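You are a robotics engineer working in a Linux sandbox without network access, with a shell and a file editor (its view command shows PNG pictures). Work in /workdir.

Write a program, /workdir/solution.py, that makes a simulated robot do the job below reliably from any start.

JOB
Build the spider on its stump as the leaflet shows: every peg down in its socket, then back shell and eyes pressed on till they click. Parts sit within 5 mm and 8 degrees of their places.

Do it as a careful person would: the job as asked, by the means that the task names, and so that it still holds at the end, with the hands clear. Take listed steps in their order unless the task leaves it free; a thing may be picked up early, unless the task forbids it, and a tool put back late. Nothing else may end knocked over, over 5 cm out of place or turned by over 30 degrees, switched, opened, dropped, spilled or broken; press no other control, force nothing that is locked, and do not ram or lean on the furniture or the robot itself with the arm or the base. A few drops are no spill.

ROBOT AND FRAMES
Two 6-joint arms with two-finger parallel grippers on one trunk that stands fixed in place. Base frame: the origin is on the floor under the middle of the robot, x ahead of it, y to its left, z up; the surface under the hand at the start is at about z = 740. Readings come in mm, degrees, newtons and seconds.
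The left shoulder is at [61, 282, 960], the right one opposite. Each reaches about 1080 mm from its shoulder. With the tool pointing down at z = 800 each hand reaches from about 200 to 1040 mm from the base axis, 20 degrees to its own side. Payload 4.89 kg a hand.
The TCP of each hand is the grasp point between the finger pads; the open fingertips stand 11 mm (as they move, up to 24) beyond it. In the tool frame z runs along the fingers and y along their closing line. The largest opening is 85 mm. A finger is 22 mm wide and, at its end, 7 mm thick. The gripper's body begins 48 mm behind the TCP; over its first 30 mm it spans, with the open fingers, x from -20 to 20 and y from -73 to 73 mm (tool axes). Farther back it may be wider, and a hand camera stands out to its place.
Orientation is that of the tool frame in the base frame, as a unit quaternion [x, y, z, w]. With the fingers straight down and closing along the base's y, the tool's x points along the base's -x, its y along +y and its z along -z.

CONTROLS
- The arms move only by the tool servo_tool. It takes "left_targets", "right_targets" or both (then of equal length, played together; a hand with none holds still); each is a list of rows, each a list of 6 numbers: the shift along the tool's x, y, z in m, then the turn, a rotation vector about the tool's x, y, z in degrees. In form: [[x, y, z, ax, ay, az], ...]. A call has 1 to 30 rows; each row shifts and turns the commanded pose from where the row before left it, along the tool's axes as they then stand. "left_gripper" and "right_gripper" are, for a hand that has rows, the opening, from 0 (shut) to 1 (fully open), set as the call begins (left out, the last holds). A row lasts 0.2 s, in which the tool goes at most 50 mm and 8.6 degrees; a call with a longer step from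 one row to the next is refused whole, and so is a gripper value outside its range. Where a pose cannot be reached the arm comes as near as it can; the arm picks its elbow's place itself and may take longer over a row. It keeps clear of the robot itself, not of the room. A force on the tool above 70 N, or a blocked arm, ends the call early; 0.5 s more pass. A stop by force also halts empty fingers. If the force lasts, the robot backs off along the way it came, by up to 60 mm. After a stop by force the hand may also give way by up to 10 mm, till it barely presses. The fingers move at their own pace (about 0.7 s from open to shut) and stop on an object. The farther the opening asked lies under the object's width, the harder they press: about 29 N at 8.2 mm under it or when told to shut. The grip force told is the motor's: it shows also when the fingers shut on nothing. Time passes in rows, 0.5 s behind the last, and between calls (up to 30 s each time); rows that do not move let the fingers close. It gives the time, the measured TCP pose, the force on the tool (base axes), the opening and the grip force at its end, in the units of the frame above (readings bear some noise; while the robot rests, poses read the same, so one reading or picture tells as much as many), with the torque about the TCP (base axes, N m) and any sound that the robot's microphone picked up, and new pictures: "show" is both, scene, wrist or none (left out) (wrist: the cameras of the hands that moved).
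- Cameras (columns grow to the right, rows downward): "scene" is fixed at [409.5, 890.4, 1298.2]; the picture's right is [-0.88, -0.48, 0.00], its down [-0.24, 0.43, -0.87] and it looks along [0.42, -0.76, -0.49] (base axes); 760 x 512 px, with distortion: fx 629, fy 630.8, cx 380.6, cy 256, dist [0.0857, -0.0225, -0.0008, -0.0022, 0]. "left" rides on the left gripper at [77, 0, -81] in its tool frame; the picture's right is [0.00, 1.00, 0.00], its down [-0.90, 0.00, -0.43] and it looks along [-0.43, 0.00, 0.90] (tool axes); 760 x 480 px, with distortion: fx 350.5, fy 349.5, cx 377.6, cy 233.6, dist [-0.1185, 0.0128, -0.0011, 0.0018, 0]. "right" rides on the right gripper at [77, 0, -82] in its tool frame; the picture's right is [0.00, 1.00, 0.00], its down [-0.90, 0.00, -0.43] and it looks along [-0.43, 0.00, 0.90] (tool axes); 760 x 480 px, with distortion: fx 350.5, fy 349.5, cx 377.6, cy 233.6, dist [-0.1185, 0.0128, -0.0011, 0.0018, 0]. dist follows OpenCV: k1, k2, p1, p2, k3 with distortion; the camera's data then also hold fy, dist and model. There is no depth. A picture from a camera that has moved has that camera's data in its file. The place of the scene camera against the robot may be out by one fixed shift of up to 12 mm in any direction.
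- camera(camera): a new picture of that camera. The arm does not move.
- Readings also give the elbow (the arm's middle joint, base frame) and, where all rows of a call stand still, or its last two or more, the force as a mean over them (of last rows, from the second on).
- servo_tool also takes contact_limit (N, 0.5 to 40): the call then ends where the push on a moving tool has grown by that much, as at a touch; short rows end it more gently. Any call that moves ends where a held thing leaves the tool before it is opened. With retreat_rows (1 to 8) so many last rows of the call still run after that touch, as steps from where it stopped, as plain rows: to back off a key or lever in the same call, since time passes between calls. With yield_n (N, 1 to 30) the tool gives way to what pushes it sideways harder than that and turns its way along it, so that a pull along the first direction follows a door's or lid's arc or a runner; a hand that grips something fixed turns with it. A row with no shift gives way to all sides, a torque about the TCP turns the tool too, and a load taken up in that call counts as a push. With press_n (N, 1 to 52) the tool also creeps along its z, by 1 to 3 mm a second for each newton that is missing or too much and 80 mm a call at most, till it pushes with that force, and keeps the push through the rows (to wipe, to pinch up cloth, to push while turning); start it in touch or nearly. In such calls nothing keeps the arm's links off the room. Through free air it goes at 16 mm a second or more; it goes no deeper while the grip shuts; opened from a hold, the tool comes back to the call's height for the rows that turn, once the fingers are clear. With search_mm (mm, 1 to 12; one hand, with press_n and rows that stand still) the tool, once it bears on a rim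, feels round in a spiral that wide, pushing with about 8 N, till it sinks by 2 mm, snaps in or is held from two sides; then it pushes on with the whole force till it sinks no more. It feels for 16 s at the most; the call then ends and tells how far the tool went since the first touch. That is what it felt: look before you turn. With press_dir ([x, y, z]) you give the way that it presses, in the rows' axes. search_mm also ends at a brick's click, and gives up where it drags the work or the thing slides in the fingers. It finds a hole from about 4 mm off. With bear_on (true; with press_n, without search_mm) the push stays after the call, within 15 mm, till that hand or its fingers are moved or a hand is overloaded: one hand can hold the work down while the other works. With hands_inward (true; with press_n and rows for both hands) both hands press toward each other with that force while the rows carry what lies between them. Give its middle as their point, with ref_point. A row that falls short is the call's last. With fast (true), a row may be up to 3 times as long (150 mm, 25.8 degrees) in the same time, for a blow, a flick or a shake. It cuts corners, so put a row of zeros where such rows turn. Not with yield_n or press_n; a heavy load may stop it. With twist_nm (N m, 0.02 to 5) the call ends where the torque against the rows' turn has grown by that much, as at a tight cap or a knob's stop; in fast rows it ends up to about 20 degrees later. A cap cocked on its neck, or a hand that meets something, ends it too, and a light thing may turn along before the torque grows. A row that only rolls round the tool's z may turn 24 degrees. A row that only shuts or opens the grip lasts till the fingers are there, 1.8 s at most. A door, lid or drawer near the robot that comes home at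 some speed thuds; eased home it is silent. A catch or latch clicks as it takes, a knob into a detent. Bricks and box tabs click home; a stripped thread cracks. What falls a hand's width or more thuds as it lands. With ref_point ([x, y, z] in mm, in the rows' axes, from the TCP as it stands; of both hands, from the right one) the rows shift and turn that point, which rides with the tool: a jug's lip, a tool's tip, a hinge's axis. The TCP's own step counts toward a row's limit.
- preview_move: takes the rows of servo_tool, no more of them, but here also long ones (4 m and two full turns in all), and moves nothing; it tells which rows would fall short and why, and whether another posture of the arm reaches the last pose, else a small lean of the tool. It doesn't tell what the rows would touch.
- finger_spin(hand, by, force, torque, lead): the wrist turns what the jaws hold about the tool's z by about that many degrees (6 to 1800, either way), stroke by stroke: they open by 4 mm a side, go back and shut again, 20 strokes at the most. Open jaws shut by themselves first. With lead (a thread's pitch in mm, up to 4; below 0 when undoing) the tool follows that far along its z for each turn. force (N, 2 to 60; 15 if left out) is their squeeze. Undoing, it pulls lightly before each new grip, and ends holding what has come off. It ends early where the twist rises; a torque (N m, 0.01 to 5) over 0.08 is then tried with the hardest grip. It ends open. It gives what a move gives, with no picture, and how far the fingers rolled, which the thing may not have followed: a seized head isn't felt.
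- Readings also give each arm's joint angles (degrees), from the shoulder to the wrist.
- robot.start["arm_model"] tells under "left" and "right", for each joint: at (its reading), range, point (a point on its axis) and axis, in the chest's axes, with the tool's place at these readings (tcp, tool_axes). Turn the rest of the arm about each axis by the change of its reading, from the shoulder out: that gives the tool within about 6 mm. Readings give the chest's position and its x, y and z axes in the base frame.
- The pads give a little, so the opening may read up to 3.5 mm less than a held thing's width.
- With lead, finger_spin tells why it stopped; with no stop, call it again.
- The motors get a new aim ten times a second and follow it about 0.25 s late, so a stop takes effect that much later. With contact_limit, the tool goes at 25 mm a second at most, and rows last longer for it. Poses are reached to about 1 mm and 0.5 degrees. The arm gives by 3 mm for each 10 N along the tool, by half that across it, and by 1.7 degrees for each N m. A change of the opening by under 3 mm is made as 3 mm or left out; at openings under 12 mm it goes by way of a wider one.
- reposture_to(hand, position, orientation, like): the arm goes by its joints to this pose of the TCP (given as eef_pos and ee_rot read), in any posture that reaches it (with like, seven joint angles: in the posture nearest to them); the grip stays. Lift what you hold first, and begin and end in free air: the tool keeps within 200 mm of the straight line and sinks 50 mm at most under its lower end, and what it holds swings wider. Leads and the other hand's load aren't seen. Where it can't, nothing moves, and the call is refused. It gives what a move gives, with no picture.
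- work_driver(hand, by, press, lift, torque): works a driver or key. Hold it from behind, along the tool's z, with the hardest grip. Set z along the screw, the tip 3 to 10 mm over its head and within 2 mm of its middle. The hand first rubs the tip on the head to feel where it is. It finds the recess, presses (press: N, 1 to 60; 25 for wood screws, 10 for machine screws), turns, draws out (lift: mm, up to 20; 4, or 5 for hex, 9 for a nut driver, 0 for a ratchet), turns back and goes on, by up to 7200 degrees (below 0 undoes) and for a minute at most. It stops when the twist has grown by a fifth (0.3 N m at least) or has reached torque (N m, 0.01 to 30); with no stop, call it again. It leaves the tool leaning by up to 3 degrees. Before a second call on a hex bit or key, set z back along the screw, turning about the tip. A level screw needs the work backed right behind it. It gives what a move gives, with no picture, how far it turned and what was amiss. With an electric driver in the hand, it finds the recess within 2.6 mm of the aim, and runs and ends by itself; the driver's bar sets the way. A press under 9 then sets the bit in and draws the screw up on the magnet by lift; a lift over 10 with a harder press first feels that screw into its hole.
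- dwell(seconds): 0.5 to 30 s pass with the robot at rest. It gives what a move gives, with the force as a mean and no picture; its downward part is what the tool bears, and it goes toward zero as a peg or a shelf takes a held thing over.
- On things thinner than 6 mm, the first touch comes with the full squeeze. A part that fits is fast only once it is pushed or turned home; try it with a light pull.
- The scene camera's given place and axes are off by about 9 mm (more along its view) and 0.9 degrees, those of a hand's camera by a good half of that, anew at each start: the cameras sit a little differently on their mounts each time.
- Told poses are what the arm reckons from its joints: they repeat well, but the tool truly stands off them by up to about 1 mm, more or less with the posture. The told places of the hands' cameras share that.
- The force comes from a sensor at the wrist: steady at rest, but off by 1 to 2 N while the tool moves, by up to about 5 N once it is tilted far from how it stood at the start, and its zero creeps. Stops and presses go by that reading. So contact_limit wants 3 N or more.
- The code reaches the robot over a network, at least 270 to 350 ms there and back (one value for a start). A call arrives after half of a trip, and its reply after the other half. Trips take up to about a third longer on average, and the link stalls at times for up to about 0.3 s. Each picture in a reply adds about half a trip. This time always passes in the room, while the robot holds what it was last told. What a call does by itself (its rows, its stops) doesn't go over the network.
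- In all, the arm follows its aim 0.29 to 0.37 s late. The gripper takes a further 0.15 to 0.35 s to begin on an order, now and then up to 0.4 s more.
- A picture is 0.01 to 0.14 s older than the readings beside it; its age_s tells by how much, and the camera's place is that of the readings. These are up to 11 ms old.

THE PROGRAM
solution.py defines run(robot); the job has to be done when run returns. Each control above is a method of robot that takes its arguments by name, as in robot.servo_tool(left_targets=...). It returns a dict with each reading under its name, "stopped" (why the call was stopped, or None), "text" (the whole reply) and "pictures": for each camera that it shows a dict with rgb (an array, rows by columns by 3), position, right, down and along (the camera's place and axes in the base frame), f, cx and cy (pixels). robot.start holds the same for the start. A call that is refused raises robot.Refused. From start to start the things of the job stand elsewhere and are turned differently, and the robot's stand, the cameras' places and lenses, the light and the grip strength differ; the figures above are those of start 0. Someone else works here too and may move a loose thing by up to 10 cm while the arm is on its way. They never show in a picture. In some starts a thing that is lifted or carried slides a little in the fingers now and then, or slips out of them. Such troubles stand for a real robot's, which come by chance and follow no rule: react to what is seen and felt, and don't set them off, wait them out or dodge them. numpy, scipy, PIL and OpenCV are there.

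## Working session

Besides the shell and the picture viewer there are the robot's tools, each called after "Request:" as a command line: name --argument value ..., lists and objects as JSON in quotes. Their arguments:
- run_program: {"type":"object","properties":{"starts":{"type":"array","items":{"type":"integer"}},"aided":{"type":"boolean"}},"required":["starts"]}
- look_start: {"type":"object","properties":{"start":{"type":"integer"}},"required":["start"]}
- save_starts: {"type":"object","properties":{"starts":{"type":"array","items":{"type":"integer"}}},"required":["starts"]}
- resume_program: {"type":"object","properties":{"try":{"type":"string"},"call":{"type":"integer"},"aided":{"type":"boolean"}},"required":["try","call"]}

Start 0 reads:
time_s: 0.0
left_eef_pos: [618.1, 291.1, 1094.4]
left_ee_rot: [0.001, 1.0, 0.0, 0.001]
left_contact_force: [0.0, 0.0, 0.0]
left_torque: [0.0, 0.0, 0.0]
left_width: 85.3
left_finger_force: 0.1
left_joint angles: [-0.6, 9.0, 0.0, 87.4, 96.5, 90.0, -0.6]
left_elbow: [126.9, 414.1, 1379.9]
right_eef_pos: [608.7, -348.8, 1052.2]
right_ee_rot: [0.0, 1.0, 0.0, 0.0]
right_contact_force: [0.0, 0.0, 0.0]
right_torque: [0.0, 0.0, 0.0]
right_width: 85.3
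right_finger_force: 0.1
right_joint angles: [-6.6, 7.4, 0.0, 95.4, 102.8, 90.0, -6.6]
right_elbow: [115.1, -419.0, 1380.8]
chest position: [-0.0, -0.2, 959.9]
chest axes: [[1.0, -0.0004, 0.0], [0.0004, 1.0, 0.0], [0.0, 0.0, 1.0]]
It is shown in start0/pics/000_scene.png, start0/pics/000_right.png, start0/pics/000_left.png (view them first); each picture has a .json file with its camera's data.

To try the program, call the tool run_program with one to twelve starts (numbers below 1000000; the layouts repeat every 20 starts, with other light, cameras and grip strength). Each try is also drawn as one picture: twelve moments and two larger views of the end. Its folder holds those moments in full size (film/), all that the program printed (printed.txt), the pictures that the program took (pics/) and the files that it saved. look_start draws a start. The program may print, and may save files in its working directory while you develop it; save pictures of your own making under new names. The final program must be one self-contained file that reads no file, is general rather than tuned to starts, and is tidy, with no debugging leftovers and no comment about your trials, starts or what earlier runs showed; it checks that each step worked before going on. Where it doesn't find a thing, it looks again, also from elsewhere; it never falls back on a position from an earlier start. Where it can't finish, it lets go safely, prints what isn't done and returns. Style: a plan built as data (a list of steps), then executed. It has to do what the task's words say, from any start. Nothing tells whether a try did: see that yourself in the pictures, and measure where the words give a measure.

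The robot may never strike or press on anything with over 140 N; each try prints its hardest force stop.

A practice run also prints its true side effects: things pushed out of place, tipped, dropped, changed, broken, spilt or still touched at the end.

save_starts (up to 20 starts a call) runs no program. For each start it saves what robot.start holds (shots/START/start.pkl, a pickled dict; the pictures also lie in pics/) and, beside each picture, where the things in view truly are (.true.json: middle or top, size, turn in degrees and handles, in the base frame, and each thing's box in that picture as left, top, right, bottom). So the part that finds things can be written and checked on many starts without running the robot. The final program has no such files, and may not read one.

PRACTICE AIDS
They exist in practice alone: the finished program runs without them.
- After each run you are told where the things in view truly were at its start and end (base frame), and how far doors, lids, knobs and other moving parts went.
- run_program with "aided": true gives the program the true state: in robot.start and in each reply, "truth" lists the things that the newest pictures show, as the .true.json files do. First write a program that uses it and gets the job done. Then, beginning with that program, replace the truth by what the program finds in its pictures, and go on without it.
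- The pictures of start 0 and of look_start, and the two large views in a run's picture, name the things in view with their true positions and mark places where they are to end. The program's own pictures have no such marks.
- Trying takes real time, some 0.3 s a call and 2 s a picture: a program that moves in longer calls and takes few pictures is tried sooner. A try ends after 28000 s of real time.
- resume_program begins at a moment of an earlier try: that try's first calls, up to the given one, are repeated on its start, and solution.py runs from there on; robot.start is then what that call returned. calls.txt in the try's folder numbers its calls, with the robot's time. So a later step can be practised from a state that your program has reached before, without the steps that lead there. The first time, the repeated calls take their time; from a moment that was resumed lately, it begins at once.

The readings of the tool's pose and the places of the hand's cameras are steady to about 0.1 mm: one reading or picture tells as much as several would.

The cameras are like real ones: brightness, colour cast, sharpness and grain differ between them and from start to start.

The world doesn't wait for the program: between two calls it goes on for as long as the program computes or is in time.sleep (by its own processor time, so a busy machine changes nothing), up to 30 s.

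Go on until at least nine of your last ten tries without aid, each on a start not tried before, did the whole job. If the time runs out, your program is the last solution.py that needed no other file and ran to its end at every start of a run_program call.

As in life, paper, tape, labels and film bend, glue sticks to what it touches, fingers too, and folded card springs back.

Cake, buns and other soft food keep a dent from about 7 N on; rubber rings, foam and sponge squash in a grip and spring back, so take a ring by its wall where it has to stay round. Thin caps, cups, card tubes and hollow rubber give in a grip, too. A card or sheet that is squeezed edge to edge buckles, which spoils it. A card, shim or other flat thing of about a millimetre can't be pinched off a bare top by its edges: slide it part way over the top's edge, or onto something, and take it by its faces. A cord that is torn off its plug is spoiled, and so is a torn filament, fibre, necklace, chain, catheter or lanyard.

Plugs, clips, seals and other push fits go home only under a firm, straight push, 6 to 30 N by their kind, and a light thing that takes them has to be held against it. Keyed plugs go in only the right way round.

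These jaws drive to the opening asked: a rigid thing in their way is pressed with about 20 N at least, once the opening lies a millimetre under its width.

```bash
cd /workdir; ls -laR . | head -50; cat start0/pics/*.json; nproc; free -g; python3 -V; pip list 2>/dev/null
```

```text
.:
total 16
drwxr-xr-x  4 agent agent 4096 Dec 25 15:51 .
drwxr-xr-x 22 root  root  4096 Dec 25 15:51 ..
drwxr-xr-x  2 agent agent 4096 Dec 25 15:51 pics
drwxr-xr-x  3 agent agent 4096 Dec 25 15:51 start0

./pics:
total 8
drwxr-xr-x 2 agent agent 4096 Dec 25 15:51 .
drwxr-xr-x 4 agent agent 4096 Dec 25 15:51 ..

./start0:
total 12
drwxr-xr-x 3 agent agent 4096 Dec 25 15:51 .
drwxr-xr-x 4 agent agent 4096 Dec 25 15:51 ..
drwxr-xr-x 2 agent agent 4096 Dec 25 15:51 pics

./start0/pics:
total 1496
drwxr-xr-x 2 agent agent   4096 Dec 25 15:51 .
drwxr-xr-x 3 agent agent   4096 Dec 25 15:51 ..
-rw-r--r-- 1 agent agent    271 Jan  1  1970 000_left.json
-rw-r--r-- 1 agent agent 465754 Jan  1  1970 000_left.png
-rw-r--r-- 1 agent agent    271 Jan  1  1970 000_right.json
-rw-r--r-- 1 agent agent 425165 Jan  1  1970 000_right.png
-rw-r--r-- 1 agent agent    277 Jan  1  1970 000_scene.json
-rw-r--r-- 1 agent agent 615629 Jan  1  1970 000_scene.png
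{"position": [541.5, 292.2, 1176.2], "right": [0.001, 1.0, 0.0008], "down": [0.9019, -0.0013, 0.4319], "along": [0.4319, 0.0004, -0.9019], "f": 350.5, "cx": 377.6, "cy": 233.6, "fy": 349.5, "dist": [-0.1185, 0.0128, -0.0011, 0.0018, 0], "model": "radial", "age_s": 0.028}{"position": [531.3, -349.2, 1134.1], "right": [-0.0, 1.0, 0.0011], "down": [0.9031, -0.0005, 0.4293], "along": [0.4293, 0.0009, -0.9031], "f": 350.5, "cx": 377.6, "cy": 233.6, "fy": 349.5, "dist": [-0.1185, 0.0128, -0.0011, 0.0018, 0], "model": "radial", "age_s": 0.029}{"position": [409.5, 890.4, 1298.2], "right": [-0.8758, -0.4827, 0.0], "down": [-0.2353, 0.4269, -0.8732], "along": [0.4215, -0.7647, -0.4874], "f": 629.0, "cx": 380.6, "cy": 256.0, "fy": 630.8, "dist": [0.0857, -0.0225, -0.0008, -0.0022, 0], "model": "radial", "age_s": 0.079}2
               total        used        free      shared  buff/cache   available
Mem:               3           0           3           0           0           3
Swap:              0           0           0
Python 3.13.15
```

View /workdir/start0/pics/000_scene.png

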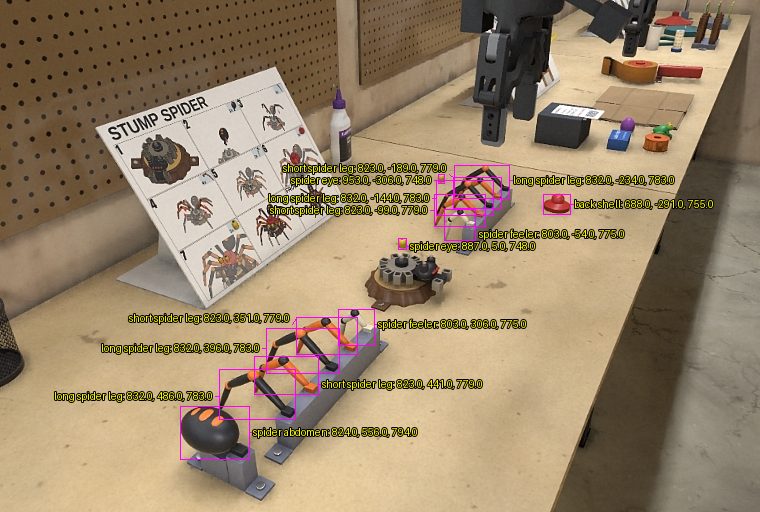

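View /workdir/start0/pics/000_right.png

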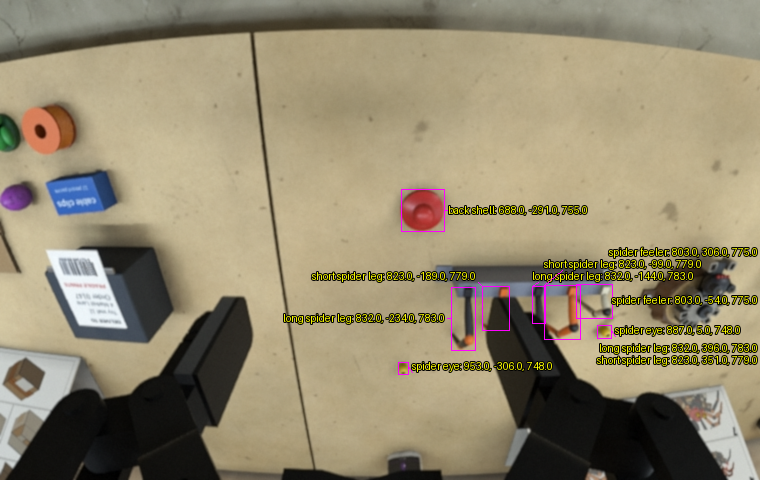

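View /workdir/start0/pics/000_left.png

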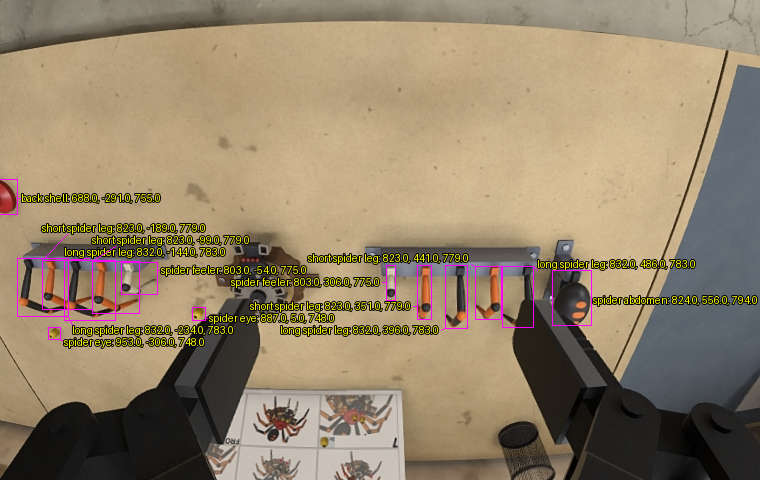

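Request:
save_starts --starts '[0,1,2,3,4,5,6,7,8,9,10,11,12,13,14,15,16,17,18,19]'

```text
shots/0: start.pkl, pics/000_scene.true.json, pics/000_right.true.json, pics/000_left.true.json
shots/1: start.pkl, pics/000_scene.true.json, pics/000_right.true.json, pics/000_left.true.json
shots/2: start.pkl, pics/000_scene.true.json, pics/000_right.true.json, pics/000_left.true.json
shots/3: start.pkl, pics/000_scene.true.json, pics/000_right.true.json, pics/000_left.true.json
shots/4: start.pkl, pics/000_scene.true.json, pics/000_right.true.json, pics/000_left.true.json
shots/5: start.pkl, pics/000_scene.true.json, pics/000_right.true.json, pics/000_left.true.json
shots/6: start.pkl, pics/000_scene.true.json, pics/000_right.true.json, pics/000_left.true.json
shots/7: start.pkl, pics/000_scene.true.json, pics/000_right.true.json, pics/000_left.true.json
shots/8: start.pkl, pics/000_scene.true.json, pics/000_right.true.json, pics/000_left.true.json
shots/9: start.pkl, pics/000_scene.true.json, pics/000_right.true.json, pics/000_left.true.json
shots/10: start.pkl, pics/000_scene.true.json, pics/000_right.true.json, pics/000_left.true.json
shots/11: start.pkl, pics/000_scene.true.json, pics/000_right.true.json, pics/000_left.true.json
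shots/12: start.pkl, pics/000_scene.true.json, pics/000_right.true.json, pics/000_left.true.json
shots/13: start.pkl, pics/000_scene.true.json, pics/000_right.true.json, pics/000_left.true.json
shots/14: start.pkl, pics/000_scene.true.json, pics/000_right.true.json, pics/000_left.true.json
shots/15: start.pkl, pics/000_scene.true.json, pics/000_right.true.json, pics/000_left.true.json
shots/16: start.pkl, pics/000_scene.true.json, pics/000_right.true.json, pics/000_left.true.json
shots/17: start.pkl, pics/000_scene.true.json, pics/000_right.true.json, pics/000_left.true.json
shots/18: start.pkl, pics/000_scene.true.json, pics/000_right.true.json, pics/000_left.true.json
shots/19: start.pkl, pics/000_scene.true.json, pics/000_right.true.json, pics/000_left.true.json
```

Request:
look_start --start 1

```text
time_s: 0.0
left_eef_pos: [553.2, 90.1, 1102.9]
left_ee_rot: [0.0, 1.0, 0.0, 0.0]
left_contact_force: [0.0, 0.0, 0.0]
left_torque: [0.0, 0.0, 0.0]
left_width: 85.2
left_finger_force: 0.1
left_joint angles: [20.7, 11.8, 0.0, 82.7, 94.5, 90.0, 20.7]
left_elbow: [138.9, 382.9, 1376.1]
right_eef_pos: [596.8, -326.5, 1005.1]
right_ee_rot: [0.001, 1.0, 0.0, 0.0]
right_contact_force: [0.0, 0.0, 0.0]
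right_torque: [0.0, 0.0, 0.0]
right_width: 85.2
right_finger_force: 0.1
right_joint angles: [-4.3, 8.1, 0.0, 101.8, 109.9, 90.0, -4.3]
right_elbow: [119.9, -417.9, 1381.2]
chest position: [-0.0, 0.0, 960.1]
chest axes: [[1.0, -0.0004, 0.0], [0.0004, 1.0, 0.0], [0.0, 0.0, 1.0]]
pictures: runs/002_start1/pics/000_scene.png, runs/002_start1/pics/000_right.png, runs/002_start1/pics/000_left.png
```

```bash
cd /workdir; ls -R shots/0 runs; cat shots/0/pics/000_scene.true.json; echo; python3 -c "
import pickle
d=pickle.load(open('shots/0/start.pkl','rb'))
for k,v in d.items():
    if k=='pictures':
        for c,p in v.items(): print(c,{a:(b if a!='rgb' else b.shape) for a,b in p.items()})
    else: print(k,':',v)
"; python3 -c "import numpy,scipy,cv2,PIL;print(numpy.__version__,scipy.__version__,cv2.__version__,PIL.__version__)"; python3 -c "import matplotlib"; python3 -c "import torch"; which gcc g++ cc
```

```text
runs:
002_start1

runs/002_start1:
pics

runs/002_start1/pics:
000_left.json
000_left.png
000_right.json
000_right.png
000_scene.json
000_scene.png

shots/0:
pics
start.pkl

shots/0/pics:
000_left.json
000_left.png
000_left.true.json
000_right.json
000_right.png
000_right.true.json
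000_scene.json
000_scene.png
000_scene.true.json
{"time_s": 0.0, "things": [{"name": "long spider leg", "centre": [832.0, 396.0, 783.0], "size": [117.0, 11.0, 84.0], "yaw": 0.0, "tilt": 1, "foot_top_z": [740.0, 826.0], "box": [266, 328, 339, 373]}, {"name": "long spider leg", "centre": [832.0, 486.0, 783.0], "size": [117.0, 11.0, 84.0], "yaw": 0.0, "tilt": 1, "foot_top_z": [740.0, 826.0], "box": [219, 369, 295, 419]}, {"name": "long spider leg", "centre": [832.0, -144.0, 783.0], "size": [117.0, 11.0, 84.0], "yaw": 0.0, "tilt": 1, "foot_top_z": [740.0, 826.0], "box": [436, 180, 493, 215]}, {"name": "long spider leg", "centre": [832.0, -234.0, 783.0], "size": [117.0, 11.0, 84.0], "yaw": 0.0, "tilt": 1, "foot_top_z": [740.0, 826.0], "box": [454, 165, 509, 198]}, {"name": "short spider leg", "centre": [823.0, 351.0, 779.0], "size": [99.0, 11.0, 76.0], "yaw": 0.0, "tilt": 1, "foot_top_z": [740.0, 818.0], "box": [296, 317, 357, 354]}, {"name": "short spider leg", "centre": [823.0, 441.0, 779.0], "size": [99.0, 11.0, 76.0], "yaw": 0.0, "tilt": 1, "foot_top_z": [740.0, 818.0], "box": [254, 356, 318, 394]}, {"name": "short spider leg", "centre": [823.0, -99.0, 779.0], "size": [99.0, 11.0, 76.0], "yaw": 0.0, "tilt": 1, "foot_top_z": [740.0, 818.0], "box": [434, 194, 485, 226]}, {"name": "short spider leg", "centre": [823.0, -189.0, 779.0], "size": [99.0, 11.0, 76.0], "yaw": 0.0, "tilt": 1, "foot_top_z": [740.0, 818.0], "box": [453, 177, 501, 208]}, {"name": "spider feeler", "centre": [803.0, 306.0, 775.0], "size": [59.0, 10.0, 68.0], "yaw": 0.0, "tilt": 2, "foot_top_z": [740.0, 810.0], "box": [338, 309, 374, 345]}, {"name": "spider feeler", "centre": [803.0, -54.0, 775.0], "size": [59.0, 10.0, 68.0], "yaw": 0.0, "tilt": 2, "foot_top_z": [740.0, 810.0], "box": [444, 209, 475, 240]},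 {"name": "spider abdomen", "centre": [824.0, 556.0, 794.0], "size": [82.0, 48.0, 48.0], "yaw": 0.0, "tilt": 0, "foot_top_z": [770.0, 818.0], "box": [180, 406, 249, 459]}, {"name": "back shell", "centre": [688.0, -291.0, 755.0], "size": [52.0, 52.0, 30.0], "yaw": -36.0, "tilt": 0, "foot_top_z": [740.0, 769.0], "box": [543, 194, 570, 214]}, {"name": "spider eye", "centre": [953.0, -306.0, 748.0], "size": [15.0, 15.0, 16.0], "yaw": -24.0, "tilt": 0, "foot_top_z": [740.0, 756.0], "box": [438, 174, 444, 183]}, {"name": "spider eye", "centre": [887.0, 5.0, 748.0], "size": [15.0, 15.0, 16.0], "yaw": -48.0, "tilt": 0, "foot_top_z": [740.0, 756.0], "box": [398, 238, 406, 249]}]}
stopped : None
text : time_s: 0.0
left_eef_pos: [618.1, 291.1, 1094.4]
left_ee_rot: [0.001, 1.0, 0.0, 0.001]
left_contact_force: [0.0, 0.0, 0.0]
left_torque: [0.0, 0.0, 0.0]
left_width: 85.3
left_finger_force: 0.1
left_joint angles: [-0.6, 9.0, 0.0, 87.4, 96.5, 90.0, -0.6]
left_elbow: [126.9, 414.1, 1379.9]
right_eef_pos: [608.7, -348.8, 1052.2]
right_ee_rot: [0.0, 1.0, 0.0, 0.0]
right_contact_force: [0.0, 0.0, 0.0]
right_torque: [0.0, 0.0, 0.0]
right_width: 85.3
right_finger_force: 0.1
right_joint angles: [-6.6, 7.4, 0.0, 95.4, 102.8, 90.0, -6.6]
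right_elbow: [115.1, -419.0, 1380.8]
chest position: [-0.0, -0.2, 959.9]
chest axes: [[1.0, -0.0004, 0.0], [0.0004, 1.0, 0.0], [0.0, 0.0, 1.0]]
time_s : 0.0
left_eef_pos : [618.1, 291.1, 1094.4]
left_ee_rot : [0.001, 1.0, 0.0, 0.001]
left_contact_force : [0.0, 0.0, 0.0]
left_torque : [0.0, 0.0, 0.0]
left_width : 85.3
left_finger_force : 0.1
left_joint angles : [-0.6, 9.0, 0.0, 87.4, 96.5, 90.0, -0.6]
left_elbow : [126.9, 414.1, 1379.9]
right_eef_pos : [608.7, -348.8, 1052.2]
right_ee_rot : [0.0, 1.0, 0.0, 0.0]
right_contact_force : [0.0, 0.0, 0.0]
right_torque : [0.0, 0.0, 0.0]
right_width : 85.3
right_finger_force : 0.1
right_joint angles : [-6.6, 7.4, 0.0, 95.4, 102.8, 90.0, -6.6]
right_elbow : [115.1, -419.0, 1380.8]
chest position : [-0.0, -0.2, 959.9]
chest axes : [[1.0, -0.0004, 0.0], [0.0004, 1.0, 0.0], [0.0, 0.0, 1.0]]
scene {'position': array([ 409.5,  890.4, 1298.2]), 'right': array([-0.8758, -0.4827,  0.    ]), 'down': array([-0.2353,  0.4269, -0.8732]), 'along': array([ 0.4215, -0.7647, -0.4874]), 'f': 629.0, 'cx': 380.6, 'cy': 256.0, 'fy': 630.8, 'dist': array([ 0.0857, -0.0225, -0.0008, -0.0022,  0.    ]), 'model': 'radial', 'age_s': 0.079, 'rgb': (512, 760, 3)}
right {'position': array([ 531.3, -349.2, 1134.1]), 'right': array([-0.    ,  1.    ,  0.0011]), 'down': array([ 9.031e-01, -5.000e-04,  4.293e-01]), 'along': array([ 4.293e-01,  9.000e-04, -9.031e-01]), 'f': 350.5, 'cx': 377.6, 'cy': 233.6, 'fy': 349.5, 'dist': array([-0.1185,  0.0128, -0.0011,  0.0018,  0.    ]), 'model': 'radial', 'age_s': 0.029, 'rgb': (480, 760, 3)}
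left {'position': array([ 541.5,  292.2, 1176.2]), 'right': array([1.e-03, 1.e+00, 8.e-04]), 'down': array([ 0.9019, -0.0013,  0.4319]), 'along': array([ 4.319e-01,  4.000e-04, -9.019e-01]), 'f': 350.5, 'cx': 377.6, 'cy': 233.6, 'fy': 349.5, 'dist': array([-0.1185,  0.0128, -0.0011,  0.0018,  0.    ]), 'model': 'radial', 'age_s': 0.028, 'rgb': (480, 760, 3)}
arm_model : {'left': {'at': [-0.56, 9.02, 0.0, 87.36, 96.5, 89.97, -0.62], 'range': [[-170.0, 170.0], [-95.0, 112.0], [0.0, 0.0], [2.0, 164.0], [-66.0, 273.0], [-170.0, 170.0], [-175.0, 175.0]], 'point': [[60.0, 420.0, 0.0], [61.3, 282.0, 0.0], [61.3, 282.0, 0.0], [126.7, 413.6, 419.7], [516.2, 417.4, 376.2], [517.5, 290.4, 376.2], [617.7, 291.4, 276.4]], 'axis': [[0.0, 0.0, -1.0], [-0.0097, 1.0, 0.0], [0.0, 0.0, 0.0], [-0.0097, 1.0, 0.0], [0.0097, -1.0, 0.0], [1.0, 0.0097, 0.002], [-0.002, 0.0005, 1.0]], 'slides': [False, False, False, False, False, False, False], 'tcp': [618.0, 291.3, 134.3], 'tool_axes': [[-1.0, 0.0012, -0.002], [0.0012, 1.0, -0.0005], [0.002, -0.0005, -1.0]]}, 'right': {'at': [-6.59, 7.42, 0.0, 95.45, 102.84, 90.02, -6.59], 'range': [[-170.0, 170.0], [-95.0, 112.0], [0.0, 0.0], [2.0, 164.0], [-66.0, 273.0], [-170.0, 170.0], [-175.0, 175.0]], 'point': [[60.0, -420.0, 0.0], [75.8, -282.9, 0.0], [75.8, -282.9, 0.0], [115.4, -419.4, 421.4], [495.0, -463.2, 334.1], [509.6, -337.1, 334.1], [608.8, -348.6, 234.0]], 'axis': [[0.0, 0.0, 1.0], [0.1148, 0.9934, 0.0], [0.0, 0.0, 0.0], [0.1148, 0.9934, 0.0], [-0.1148, -0.9934, 0.0], [-0.9934, 0.1148, 0.0005], [-0.0006, -0.0002, -1.0]], 'slides': [False, False, False, False, False, False, False], 'tcp': [608.8, -348.6, 92.0], 'tool_axes': [[-1.0, 0.0001, 0.0006], [0.0001, 1.0, -0.0002], [-0.0006, -0.0002, -1.0]]}}
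2.3.5 1.16.1 4.12.0 12.3.0Traceback (most recent call last):
  File "<string>", line 1, in <module>
    import matplotlib
ModuleNotFoundError: No module named 'matplotlib'
Traceback (most recent call last):
  File "<string>", line 1, in <module>
    import torch
ModuleNotFoundError: No module named 'torch'
which: no gcc in (/usr/local/sbin:/usr/local/bin:/usr/sbin:/usr/bin:/sbin:/bin)
which: no g++ in (/usr/local/sbin:/usr/local/bin:/usr/sbin:/usr/bin:/sbin:/bin)
which: no cc in (/usr/local/sbin:/usr/local/bin:/usr/sbin:/usr/bin:/sbin:/bin)
```

View /workdir/runs/002_start1/pics/000_scene.png

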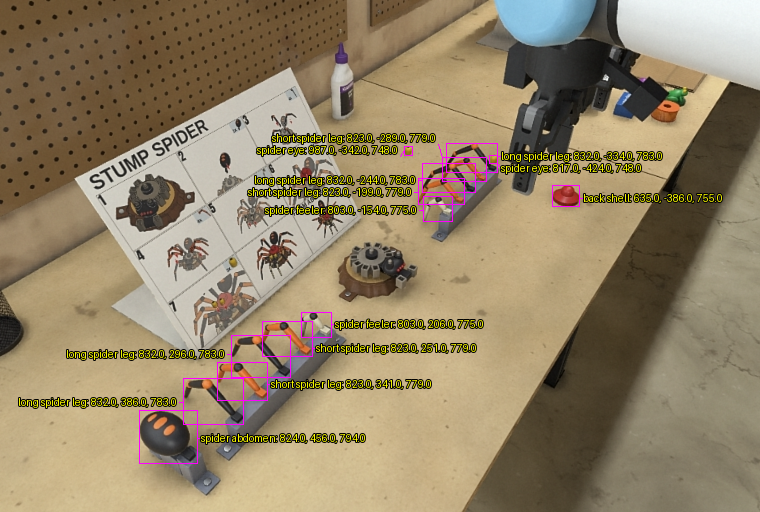

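```bash
cd /workdir; mkdir -p tmp; cat > survey.py <<'E'
import pickle,json,numpy as np,cv2
ims=[]
for s in range(20):
    d=pickle.load(open(f'shots/{s}/start.pkl','rb'))
    th={}
    for c in ['scene','left','right']:
        for t in json.load(open(f'shots/{s}/pics/000_{c}.true.json'))['things']:
            th[(t['name'],tuple(t['centre']))]=t
    print('---',s,d['left_eef_pos'],d['right_eef_pos'],d['chest position'],d['pictures']['scene']['position'],d['pictures']['scene']['f'],d['pictures']['left']['f'],d['pictures']['right']['f'])
    print('  ',' | '.join(f"{k[0].replace('spider ','').replace(' leg','')} {int(k[1][0])},{int(k[1][1])},{int(k[1][2])} y{int(t['yaw'])}" for k,t in sorted(th.items(),key=lambda kv:(kv[0][0] in('back shell','spider eye'),-kv[0][1][1]))))
    ims.append(d['pictures']['scene']['rgb'][:,:,::-1])
for k in range(0,20,6):
    g=ims[k:k+6]
    while len(g)<6:g.append(np.zeros_like(g[0]))
    cv2.imwrite(f'tmp/sv{k}.jpg',np.vstack([np.hstack(g[i:i+2]) for i in (0,2,4)]))
E
python3 survey.py
```

```text
--- 0 [618.1, 291.1, 1094.4] [608.7, -348.8, 1052.2] [-0.0, -0.2, 959.9] [ 409.5  890.4 1298.2] 629.0 350.5 350.5
   abdomen 824,556,794 y0 | long 832,486,783 y0 | short 823,441,779 y0 | long 832,396,783 y0 | short 823,351,779 y0 | feeler 803,306,775 y0 | feeler 803,-54,775 y0 | short 823,-99,779 y0 | long 832,-144,783 y0 | short 823,-189,779 y0 | long 832,-234,783 y0 | eye 887,5,748 y-48 | back shell 688,-291,755 y-36 | eye 953,-306,748 y-24
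--- 1 [553.2, 90.1, 1102.9] [596.8, -326.5, 1005.1] [-0.0, 0.0, 960.1] [ 380.5  668.9 1478.5] 604.2 350.5 350.5
   abdomen 824,456,794 y0 | long 832,386,783 y0 | short 823,341,779 y0 | long 832,296,783 y0 | short 823,251,779 y0 | feeler 803,206,775 y0 | feeler 803,-154,775 y0 | short 823,-199,779 y0 | long 832,-244,783 y0 | short 823,-289,779 y0 | long 832,-334,783 y0 | eye 987,-342,748 y-24 | back shell 635,-386,755 y32 | eye 817,-424,748 y-104
--- 2 [557.9, 57.2, 1047.4] [568.6, -518.9, 1054.0] [-0.1, 0.0, 959.9] [ 359.5  -18.5 2152.5] 669.2 350.5 350.5
   abdomen 824,356,794 y0 | long 832,286,783 y0 | short 823,241,779 y0 | long 832,196,783 y0 | short 823,151,779 y0 | feeler 803,106,775 y0 | feeler 803,-254,775 y0 | short 823,-299,779 y0 | long 832,-344,783 y0 | short 823,-389,779 y0 | long 832,-434,783 y0 | eye 898,-208,748 y-85 | eye 840,-474,748 y84 | back shell 1039,-476,755 y176
--- 3 [543.1, 139.2, 1067.4] [684.3, -378.1, 1084.0] [-0.1, 0.1, 960.0] [ 483.1  -11.1 1837.7] 669.2 350.5 350.5
   abdomen 824,406,794 y0 | long 832,336,783 y0 | short 823,291,779 y0 | long 832,246,783 y0 | short 823,201,779 y0 | feeler 803,156,775 y0 | feeler 803,-204,775 y0 | short 823,-249,779 y0 | long 832,-294,783 y0 | short 823,-339,779 y0 | long 832,-384,783 y0 | eye 681,-369,748 y-111 | back shell 607,-411,755 y-131 | eye 870,-522,748 y150
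--- 4 [620.4, 245.0, 1097.3] [606.9, -255.7, 1031.2] [-0.2, -0.0, 959.9] [ 540.2  -67.8 1827.5] 630.9 350.5 350.5
   abdomen 824,556,794 y0 | long 832,486,783 y0 | short 823,441,779 y0 | long 832,396,783 y0 | short 823,351,779 y0 | feeler 803,306,775 y0 | feeler 803,-54,775 y0 | short 823,-99,779 y0 | long 832,-144,783 y0 | short 823,-189,779 y0 | long 832,-234,783 y0 | back shell 685,-85,755 y-69 | eye 1097,-310,748 y-64 | eye 875,-358,748 y151
--- 5 [532.0, 177.0, 1083.8] [614.5, -411.2, 1018.7] [-0.1, -0.1, 960.0] [ 486.3  336.7 2142.1] 669.2 350.5 350.5
   abdomen 824,456,794 y0 | long 832,386,783 y0 | short 823,341,779 y0 | long 832,296,783 y0 | short 823,251,779 y0 | feeler 803,206,775 y0 | feeler 803,-154,775 y0 | short 823,-199,779 y0 | long 832,-244,783 y0 | short 823,-289,779 y0 | long 832,-334,783 y0 | eye 946,-310,748 y-149 | eye 741,-327,748 y-69 | back shell 731,-442,755 y73
--- 6 [532.3, 175.8, 1047.7] [594.9, -321.2, 1034.5] [-0.0, -0.1, 960.1] [ 404.8  -11.5 1796.1] 669.2 350.5 350.5
   abdomen 824,506,794 y0 | long 832,436,783 y0 | short 823,391,779 y0 | long 832,346,783 y0 | short 823,301,779 y0 | feeler 803,256,775 y0 | feeler 803,-104,775 y0 | short 823,-149,779 y0 | long 832,-194,783 y0 | short 823,-239,779 y0 | long 832,-284,783 y0 | eye 958,-212,748 y13 | eye 622,-254,748 y-163 | back shell 754,-418,755 y-90
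--- 7 [666.8, 195.9, 1036.2] [693.7, -315.6, 1050.8] [0.0, -0.1, 960.1] [ 521.7  210.7 1817.7] 665.8 350.5 350.5
   abdomen 824,506,794 y0 | long 832,436,783 y0 | short 823,391,779 y0 | long 832,346,783 y0 | short 823,301,779 y0 | feeler 803,256,775 y0 | feeler 803,-104,775 y0 | short 823,-149,779 y0 | long 832,-194,783 y0 | short 823,-239,779 y0 | long 832,-284,783 y0 | back shell 644,-152,755 y-36 | eye 993,-254,748 y-142 | eye 770,-410,748 y-171
--- 8 [550.5, 107.1, 1095.6] [560.5, -280.6, 1012.5] [-0.0, -0.1, 960.0] [ 586.3  667.9 1583.5] 481.1 350.5 350.5
   abdomen 824,456,794 y0 | long 832,386,783 y0 | short 823,341,779 y0 | long 832,296,783 y0 | short 823,251,779 y0 | feeler 803,206,775 y0 | feeler 803,-154,775 y0 | short 823,-199,779 y0 | long 832,-244,783 y0 | short 823,-289,779 y0 | long 832,-334,783 y0 | eye 872,-162,748 y160 | eye 945,-365,748 y-104 | back shell 901,-505,755 y135
--- 9 [582.2, 196.2, 1041.7] [520.3, -301.5, 1024.5] [-0.1, 0.3, 960.0] [ 522.4  -14.2 1838.3] 669.2 350.5 350.5
   abdomen 824,556,794 y0 | long 832,486,783 y0 | short 823,441,779 y0 | long 832,396,783 y0 | short 823,351,779 y0 | feeler 803,306,775 y0 | feeler 803,-54,775 y0 | short 823,-99,779 y0 | long 832,-144,783 y0 | short 823,-189,779 y0 | long 832,-234,783 y0 | eye 644,-120,748 y-68 | eye 752,-294,748 y-159 | back shell 924,-353,755 y-149
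--- 10 [524.3, 199.5, 1094.5] [630.5, -273.7, 1023.7] [-0.1, -0.1, 960.0] [ 480.7  -26.9 1760.4] 645.3 350.5 350.5
   abdomen 824,456,794 y0 | long 832,386,783 y0 | short 823,341,779 y0 | long 832,296,783 y0 | short 823,251,779 y0 | feeler 803,206,775 y0 | feeler 803,-154,775 y0 | short 823,-199,779 y0 | long 832,-244,783 y0 | short 823,-289,779 y0 | long 832,-334,783 y0 | eye 716,20,748 y87 | back shell 649,-58,755 y-97 | eye 903,-113,748 y120
--- 11 [563.1, 235.8, 1067.8] [514.8, -222.0, 1020.0] [-0.2, 0.2, 960.0] [ 453.5  -98.1 1806.7] 669.2 350.5 350.5
   abdomen 824,506,794 y0 | long 832,436,783 y0 | short 823,391,779 y0 | long 832,346,783 y0 | short 823,301,779 y0 | feeler 803,256,775 y0 | feeler 803,-104,775 y0 | short 823,-149,779 y0 | long 832,-194,783 y0 | short 823,-239,779 y0 | long 832,-284,783 y0 | back shell 717,6,755 y-78 | eye 929,-227,748 y26 | eye 1015,-336,748 y165
--- 12 [637.9, 172.6, 1062.7] [614.5, -358.6, 1096.0] [0.1, 0.1, 959.9] [ 518.9 -193.1 1797.2] 616.8 350.5 350.5
   abdomen 824,456,794 y0 | long 832,386,783 y0 | short 823,341,779 y0 | long 832,296,783 y0 | short 823,251,779 y0 | feeler 803,206,775 y0 | feeler 803,-154,775 y0 | short 823,-199,779 y0 | long 832,-244,783 y0 | short 823,-289,779 y0 | long 832,-334,783 y0 | eye 976,-144,748 y-114 | eye 654,-392,748 y46 | back shell 907,-430,755 y-93
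--- 13 [554.2, 82.9, 1083.3] [485.2, -350.3, 1007.9] [0.0, -0.0, 960.1] [ 502.1   -2.3 1814.2] 587.4 350.5 350.5
   abdomen 824,406,794 y0 | long 832,336,783 y0 | short 823,291,779 y0 | long 832,246,783 y0 | short 823,201,779 y0 | feeler 803,156,775 y0 | feeler 803,-204,775 y0 | short 823,-249,779 y0 | long 832,-294,783 y0 | short 823,-339,779 y0 | long 832,-384,783 y0 | back shell 625,-418,755 y-135 | eye 894,-421,748 y-38 | eye 808,-475,748 y-104
--- 14 [642.6, 290.9, 1025.3] [632.4, -241.4, 1093.6] [-0.0, 0.1, 960.1] [ 376.8  829.5 1388.7] 632.4 350.5 350.5
   abdomen 824,556,794 y0 | long 832,486,783 y0 | short 823,441,779 y0 | long 832,396,783 y0 | short 823,351,779 y0 | feeler 803,306,775 y0 | leaflet 1041,256,873 y-91 | feeler 803,-54,775 y0 | short 823,-99,779 y0 | long 832,-144,783 y0 | short 823,-189,779 y0 | long 832,-234,783 y0 | back shell 698,37,755 y143 | eye 881,-274,748 y-83 | eye 788,-332,748 y-119
--- 15 [538.7, 155.6, 1070.8] [533.0, -351.8, 1086.2] [0.2, -0.1, 960.1] [ 553.4  -36.7 1818.1] 644.8 350.5 350.5
   abdomen 824,456,794 y0 | long 832,386,783 y0 | short 823,341,779 y0 | long 832,296,783 y0 | short 823,251,779 y0 | feeler 803,206,775 y0 | feeler 803,-154,775 y0 | short 823,-199,779 y0 | long 832,-244,783 y0 | short 823,-289,779 y0 | long 832,-334,783 y0 | back shell 678,-122,755 y-45 | eye 1010,-257,748 y10 | eye 601,-295,748 y-67
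--- 16 [612.3, 178.5, 1074.3] [527.1, -322.9, 1072.8] [0.0, 0.1, 960.0] [ 524.9 -102.7 1842.8] 656.4 350.5 350.5
   abdomen 824,506,794 y0 | long 832,436,783 y0 | short 823,391,779 y0 | long 832,346,783 y0 | short 823,301,779 y0 | feeler 803,256,775 y0 | feeler 803,-104,775 y0 | short 823,-149,779 y0 | long 832,-194,783 y0 | short 823,-239,779 y0 | long 832,-284,783 y0 | eye 879,-85,748 y140 | eye 832,-418,748 y86 | back shell 924,-420,755 y115
--- 17 [552.4, 94.5, 1034.3] [639.2, -324.0, 1090.2] [0.0, -0.1, 960.1] [ 491.6  615.3 1484.6] 518.8 350.5 350.5
   abdomen 824,406,794 y0 | long 832,336,783 y0 | short 823,291,779 y0 | long 832,246,783 y0 | short 823,201,779 y0 | feeler 803,156,775 y0 | feeler 803,-204,775 y0 | short 823,-249,779 y0 | long 832,-294,783 y0 | short 823,-339,779 y0 | long 832,-384,783 y0 | eye 808,-150,748 y103 | back shell 1087,-224,755 y-157 | eye 834,-446,748 y36
--- 18 [646.3, 292.2, 1026.4] [682.1, -257.0, 1021.2] [-0.0, 0.1, 959.8] [ 472.9  -53.7 1778.1] 669.2 350.5 350.5
   abdomen 824,556,794 y0 | long 832,486,783 y0 | short 823,441,779 y0 | long 832,396,783 y0 | short 823,351,779 y0 | feeler 803,306,775 y0 | leaflet 1035,169,873 y-81 | feeler 803,-54,775 y0 | short 823,-99,779 y0 | long 832,-144,783 y0 | short 823,-189,779 y0 | long 832,-234,783 y0 | back shell 689,-254,755 y79 | eye 859,-264,748 y-171 | eye 931,-264,748 y-111
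--- 19 [614.2, 254.1, 1058.4] [525.1, -196.4, 1037.4] [-0.1, -0.0, 960.0] [ 531.3  207.  1860.2] 648.0 350.5 350.5
   abdomen 824,556,794 y0 | long 832,486,783 y0 | short 823,441,779 y0 | long 832,396,783 y0 | short 823,351,779 y0 | feeler 803,306,775 y0 | feeler 803,-54,775 y0 | short 823,-99,779 y0 | long 832,-144,783 y0 | short 823,-189,779 y0 | long 832,-234,783 y0 | eye 878,43,748 y-45 | eye 960,-63,748 y-16 | back shell 682,-379,755 y29
```

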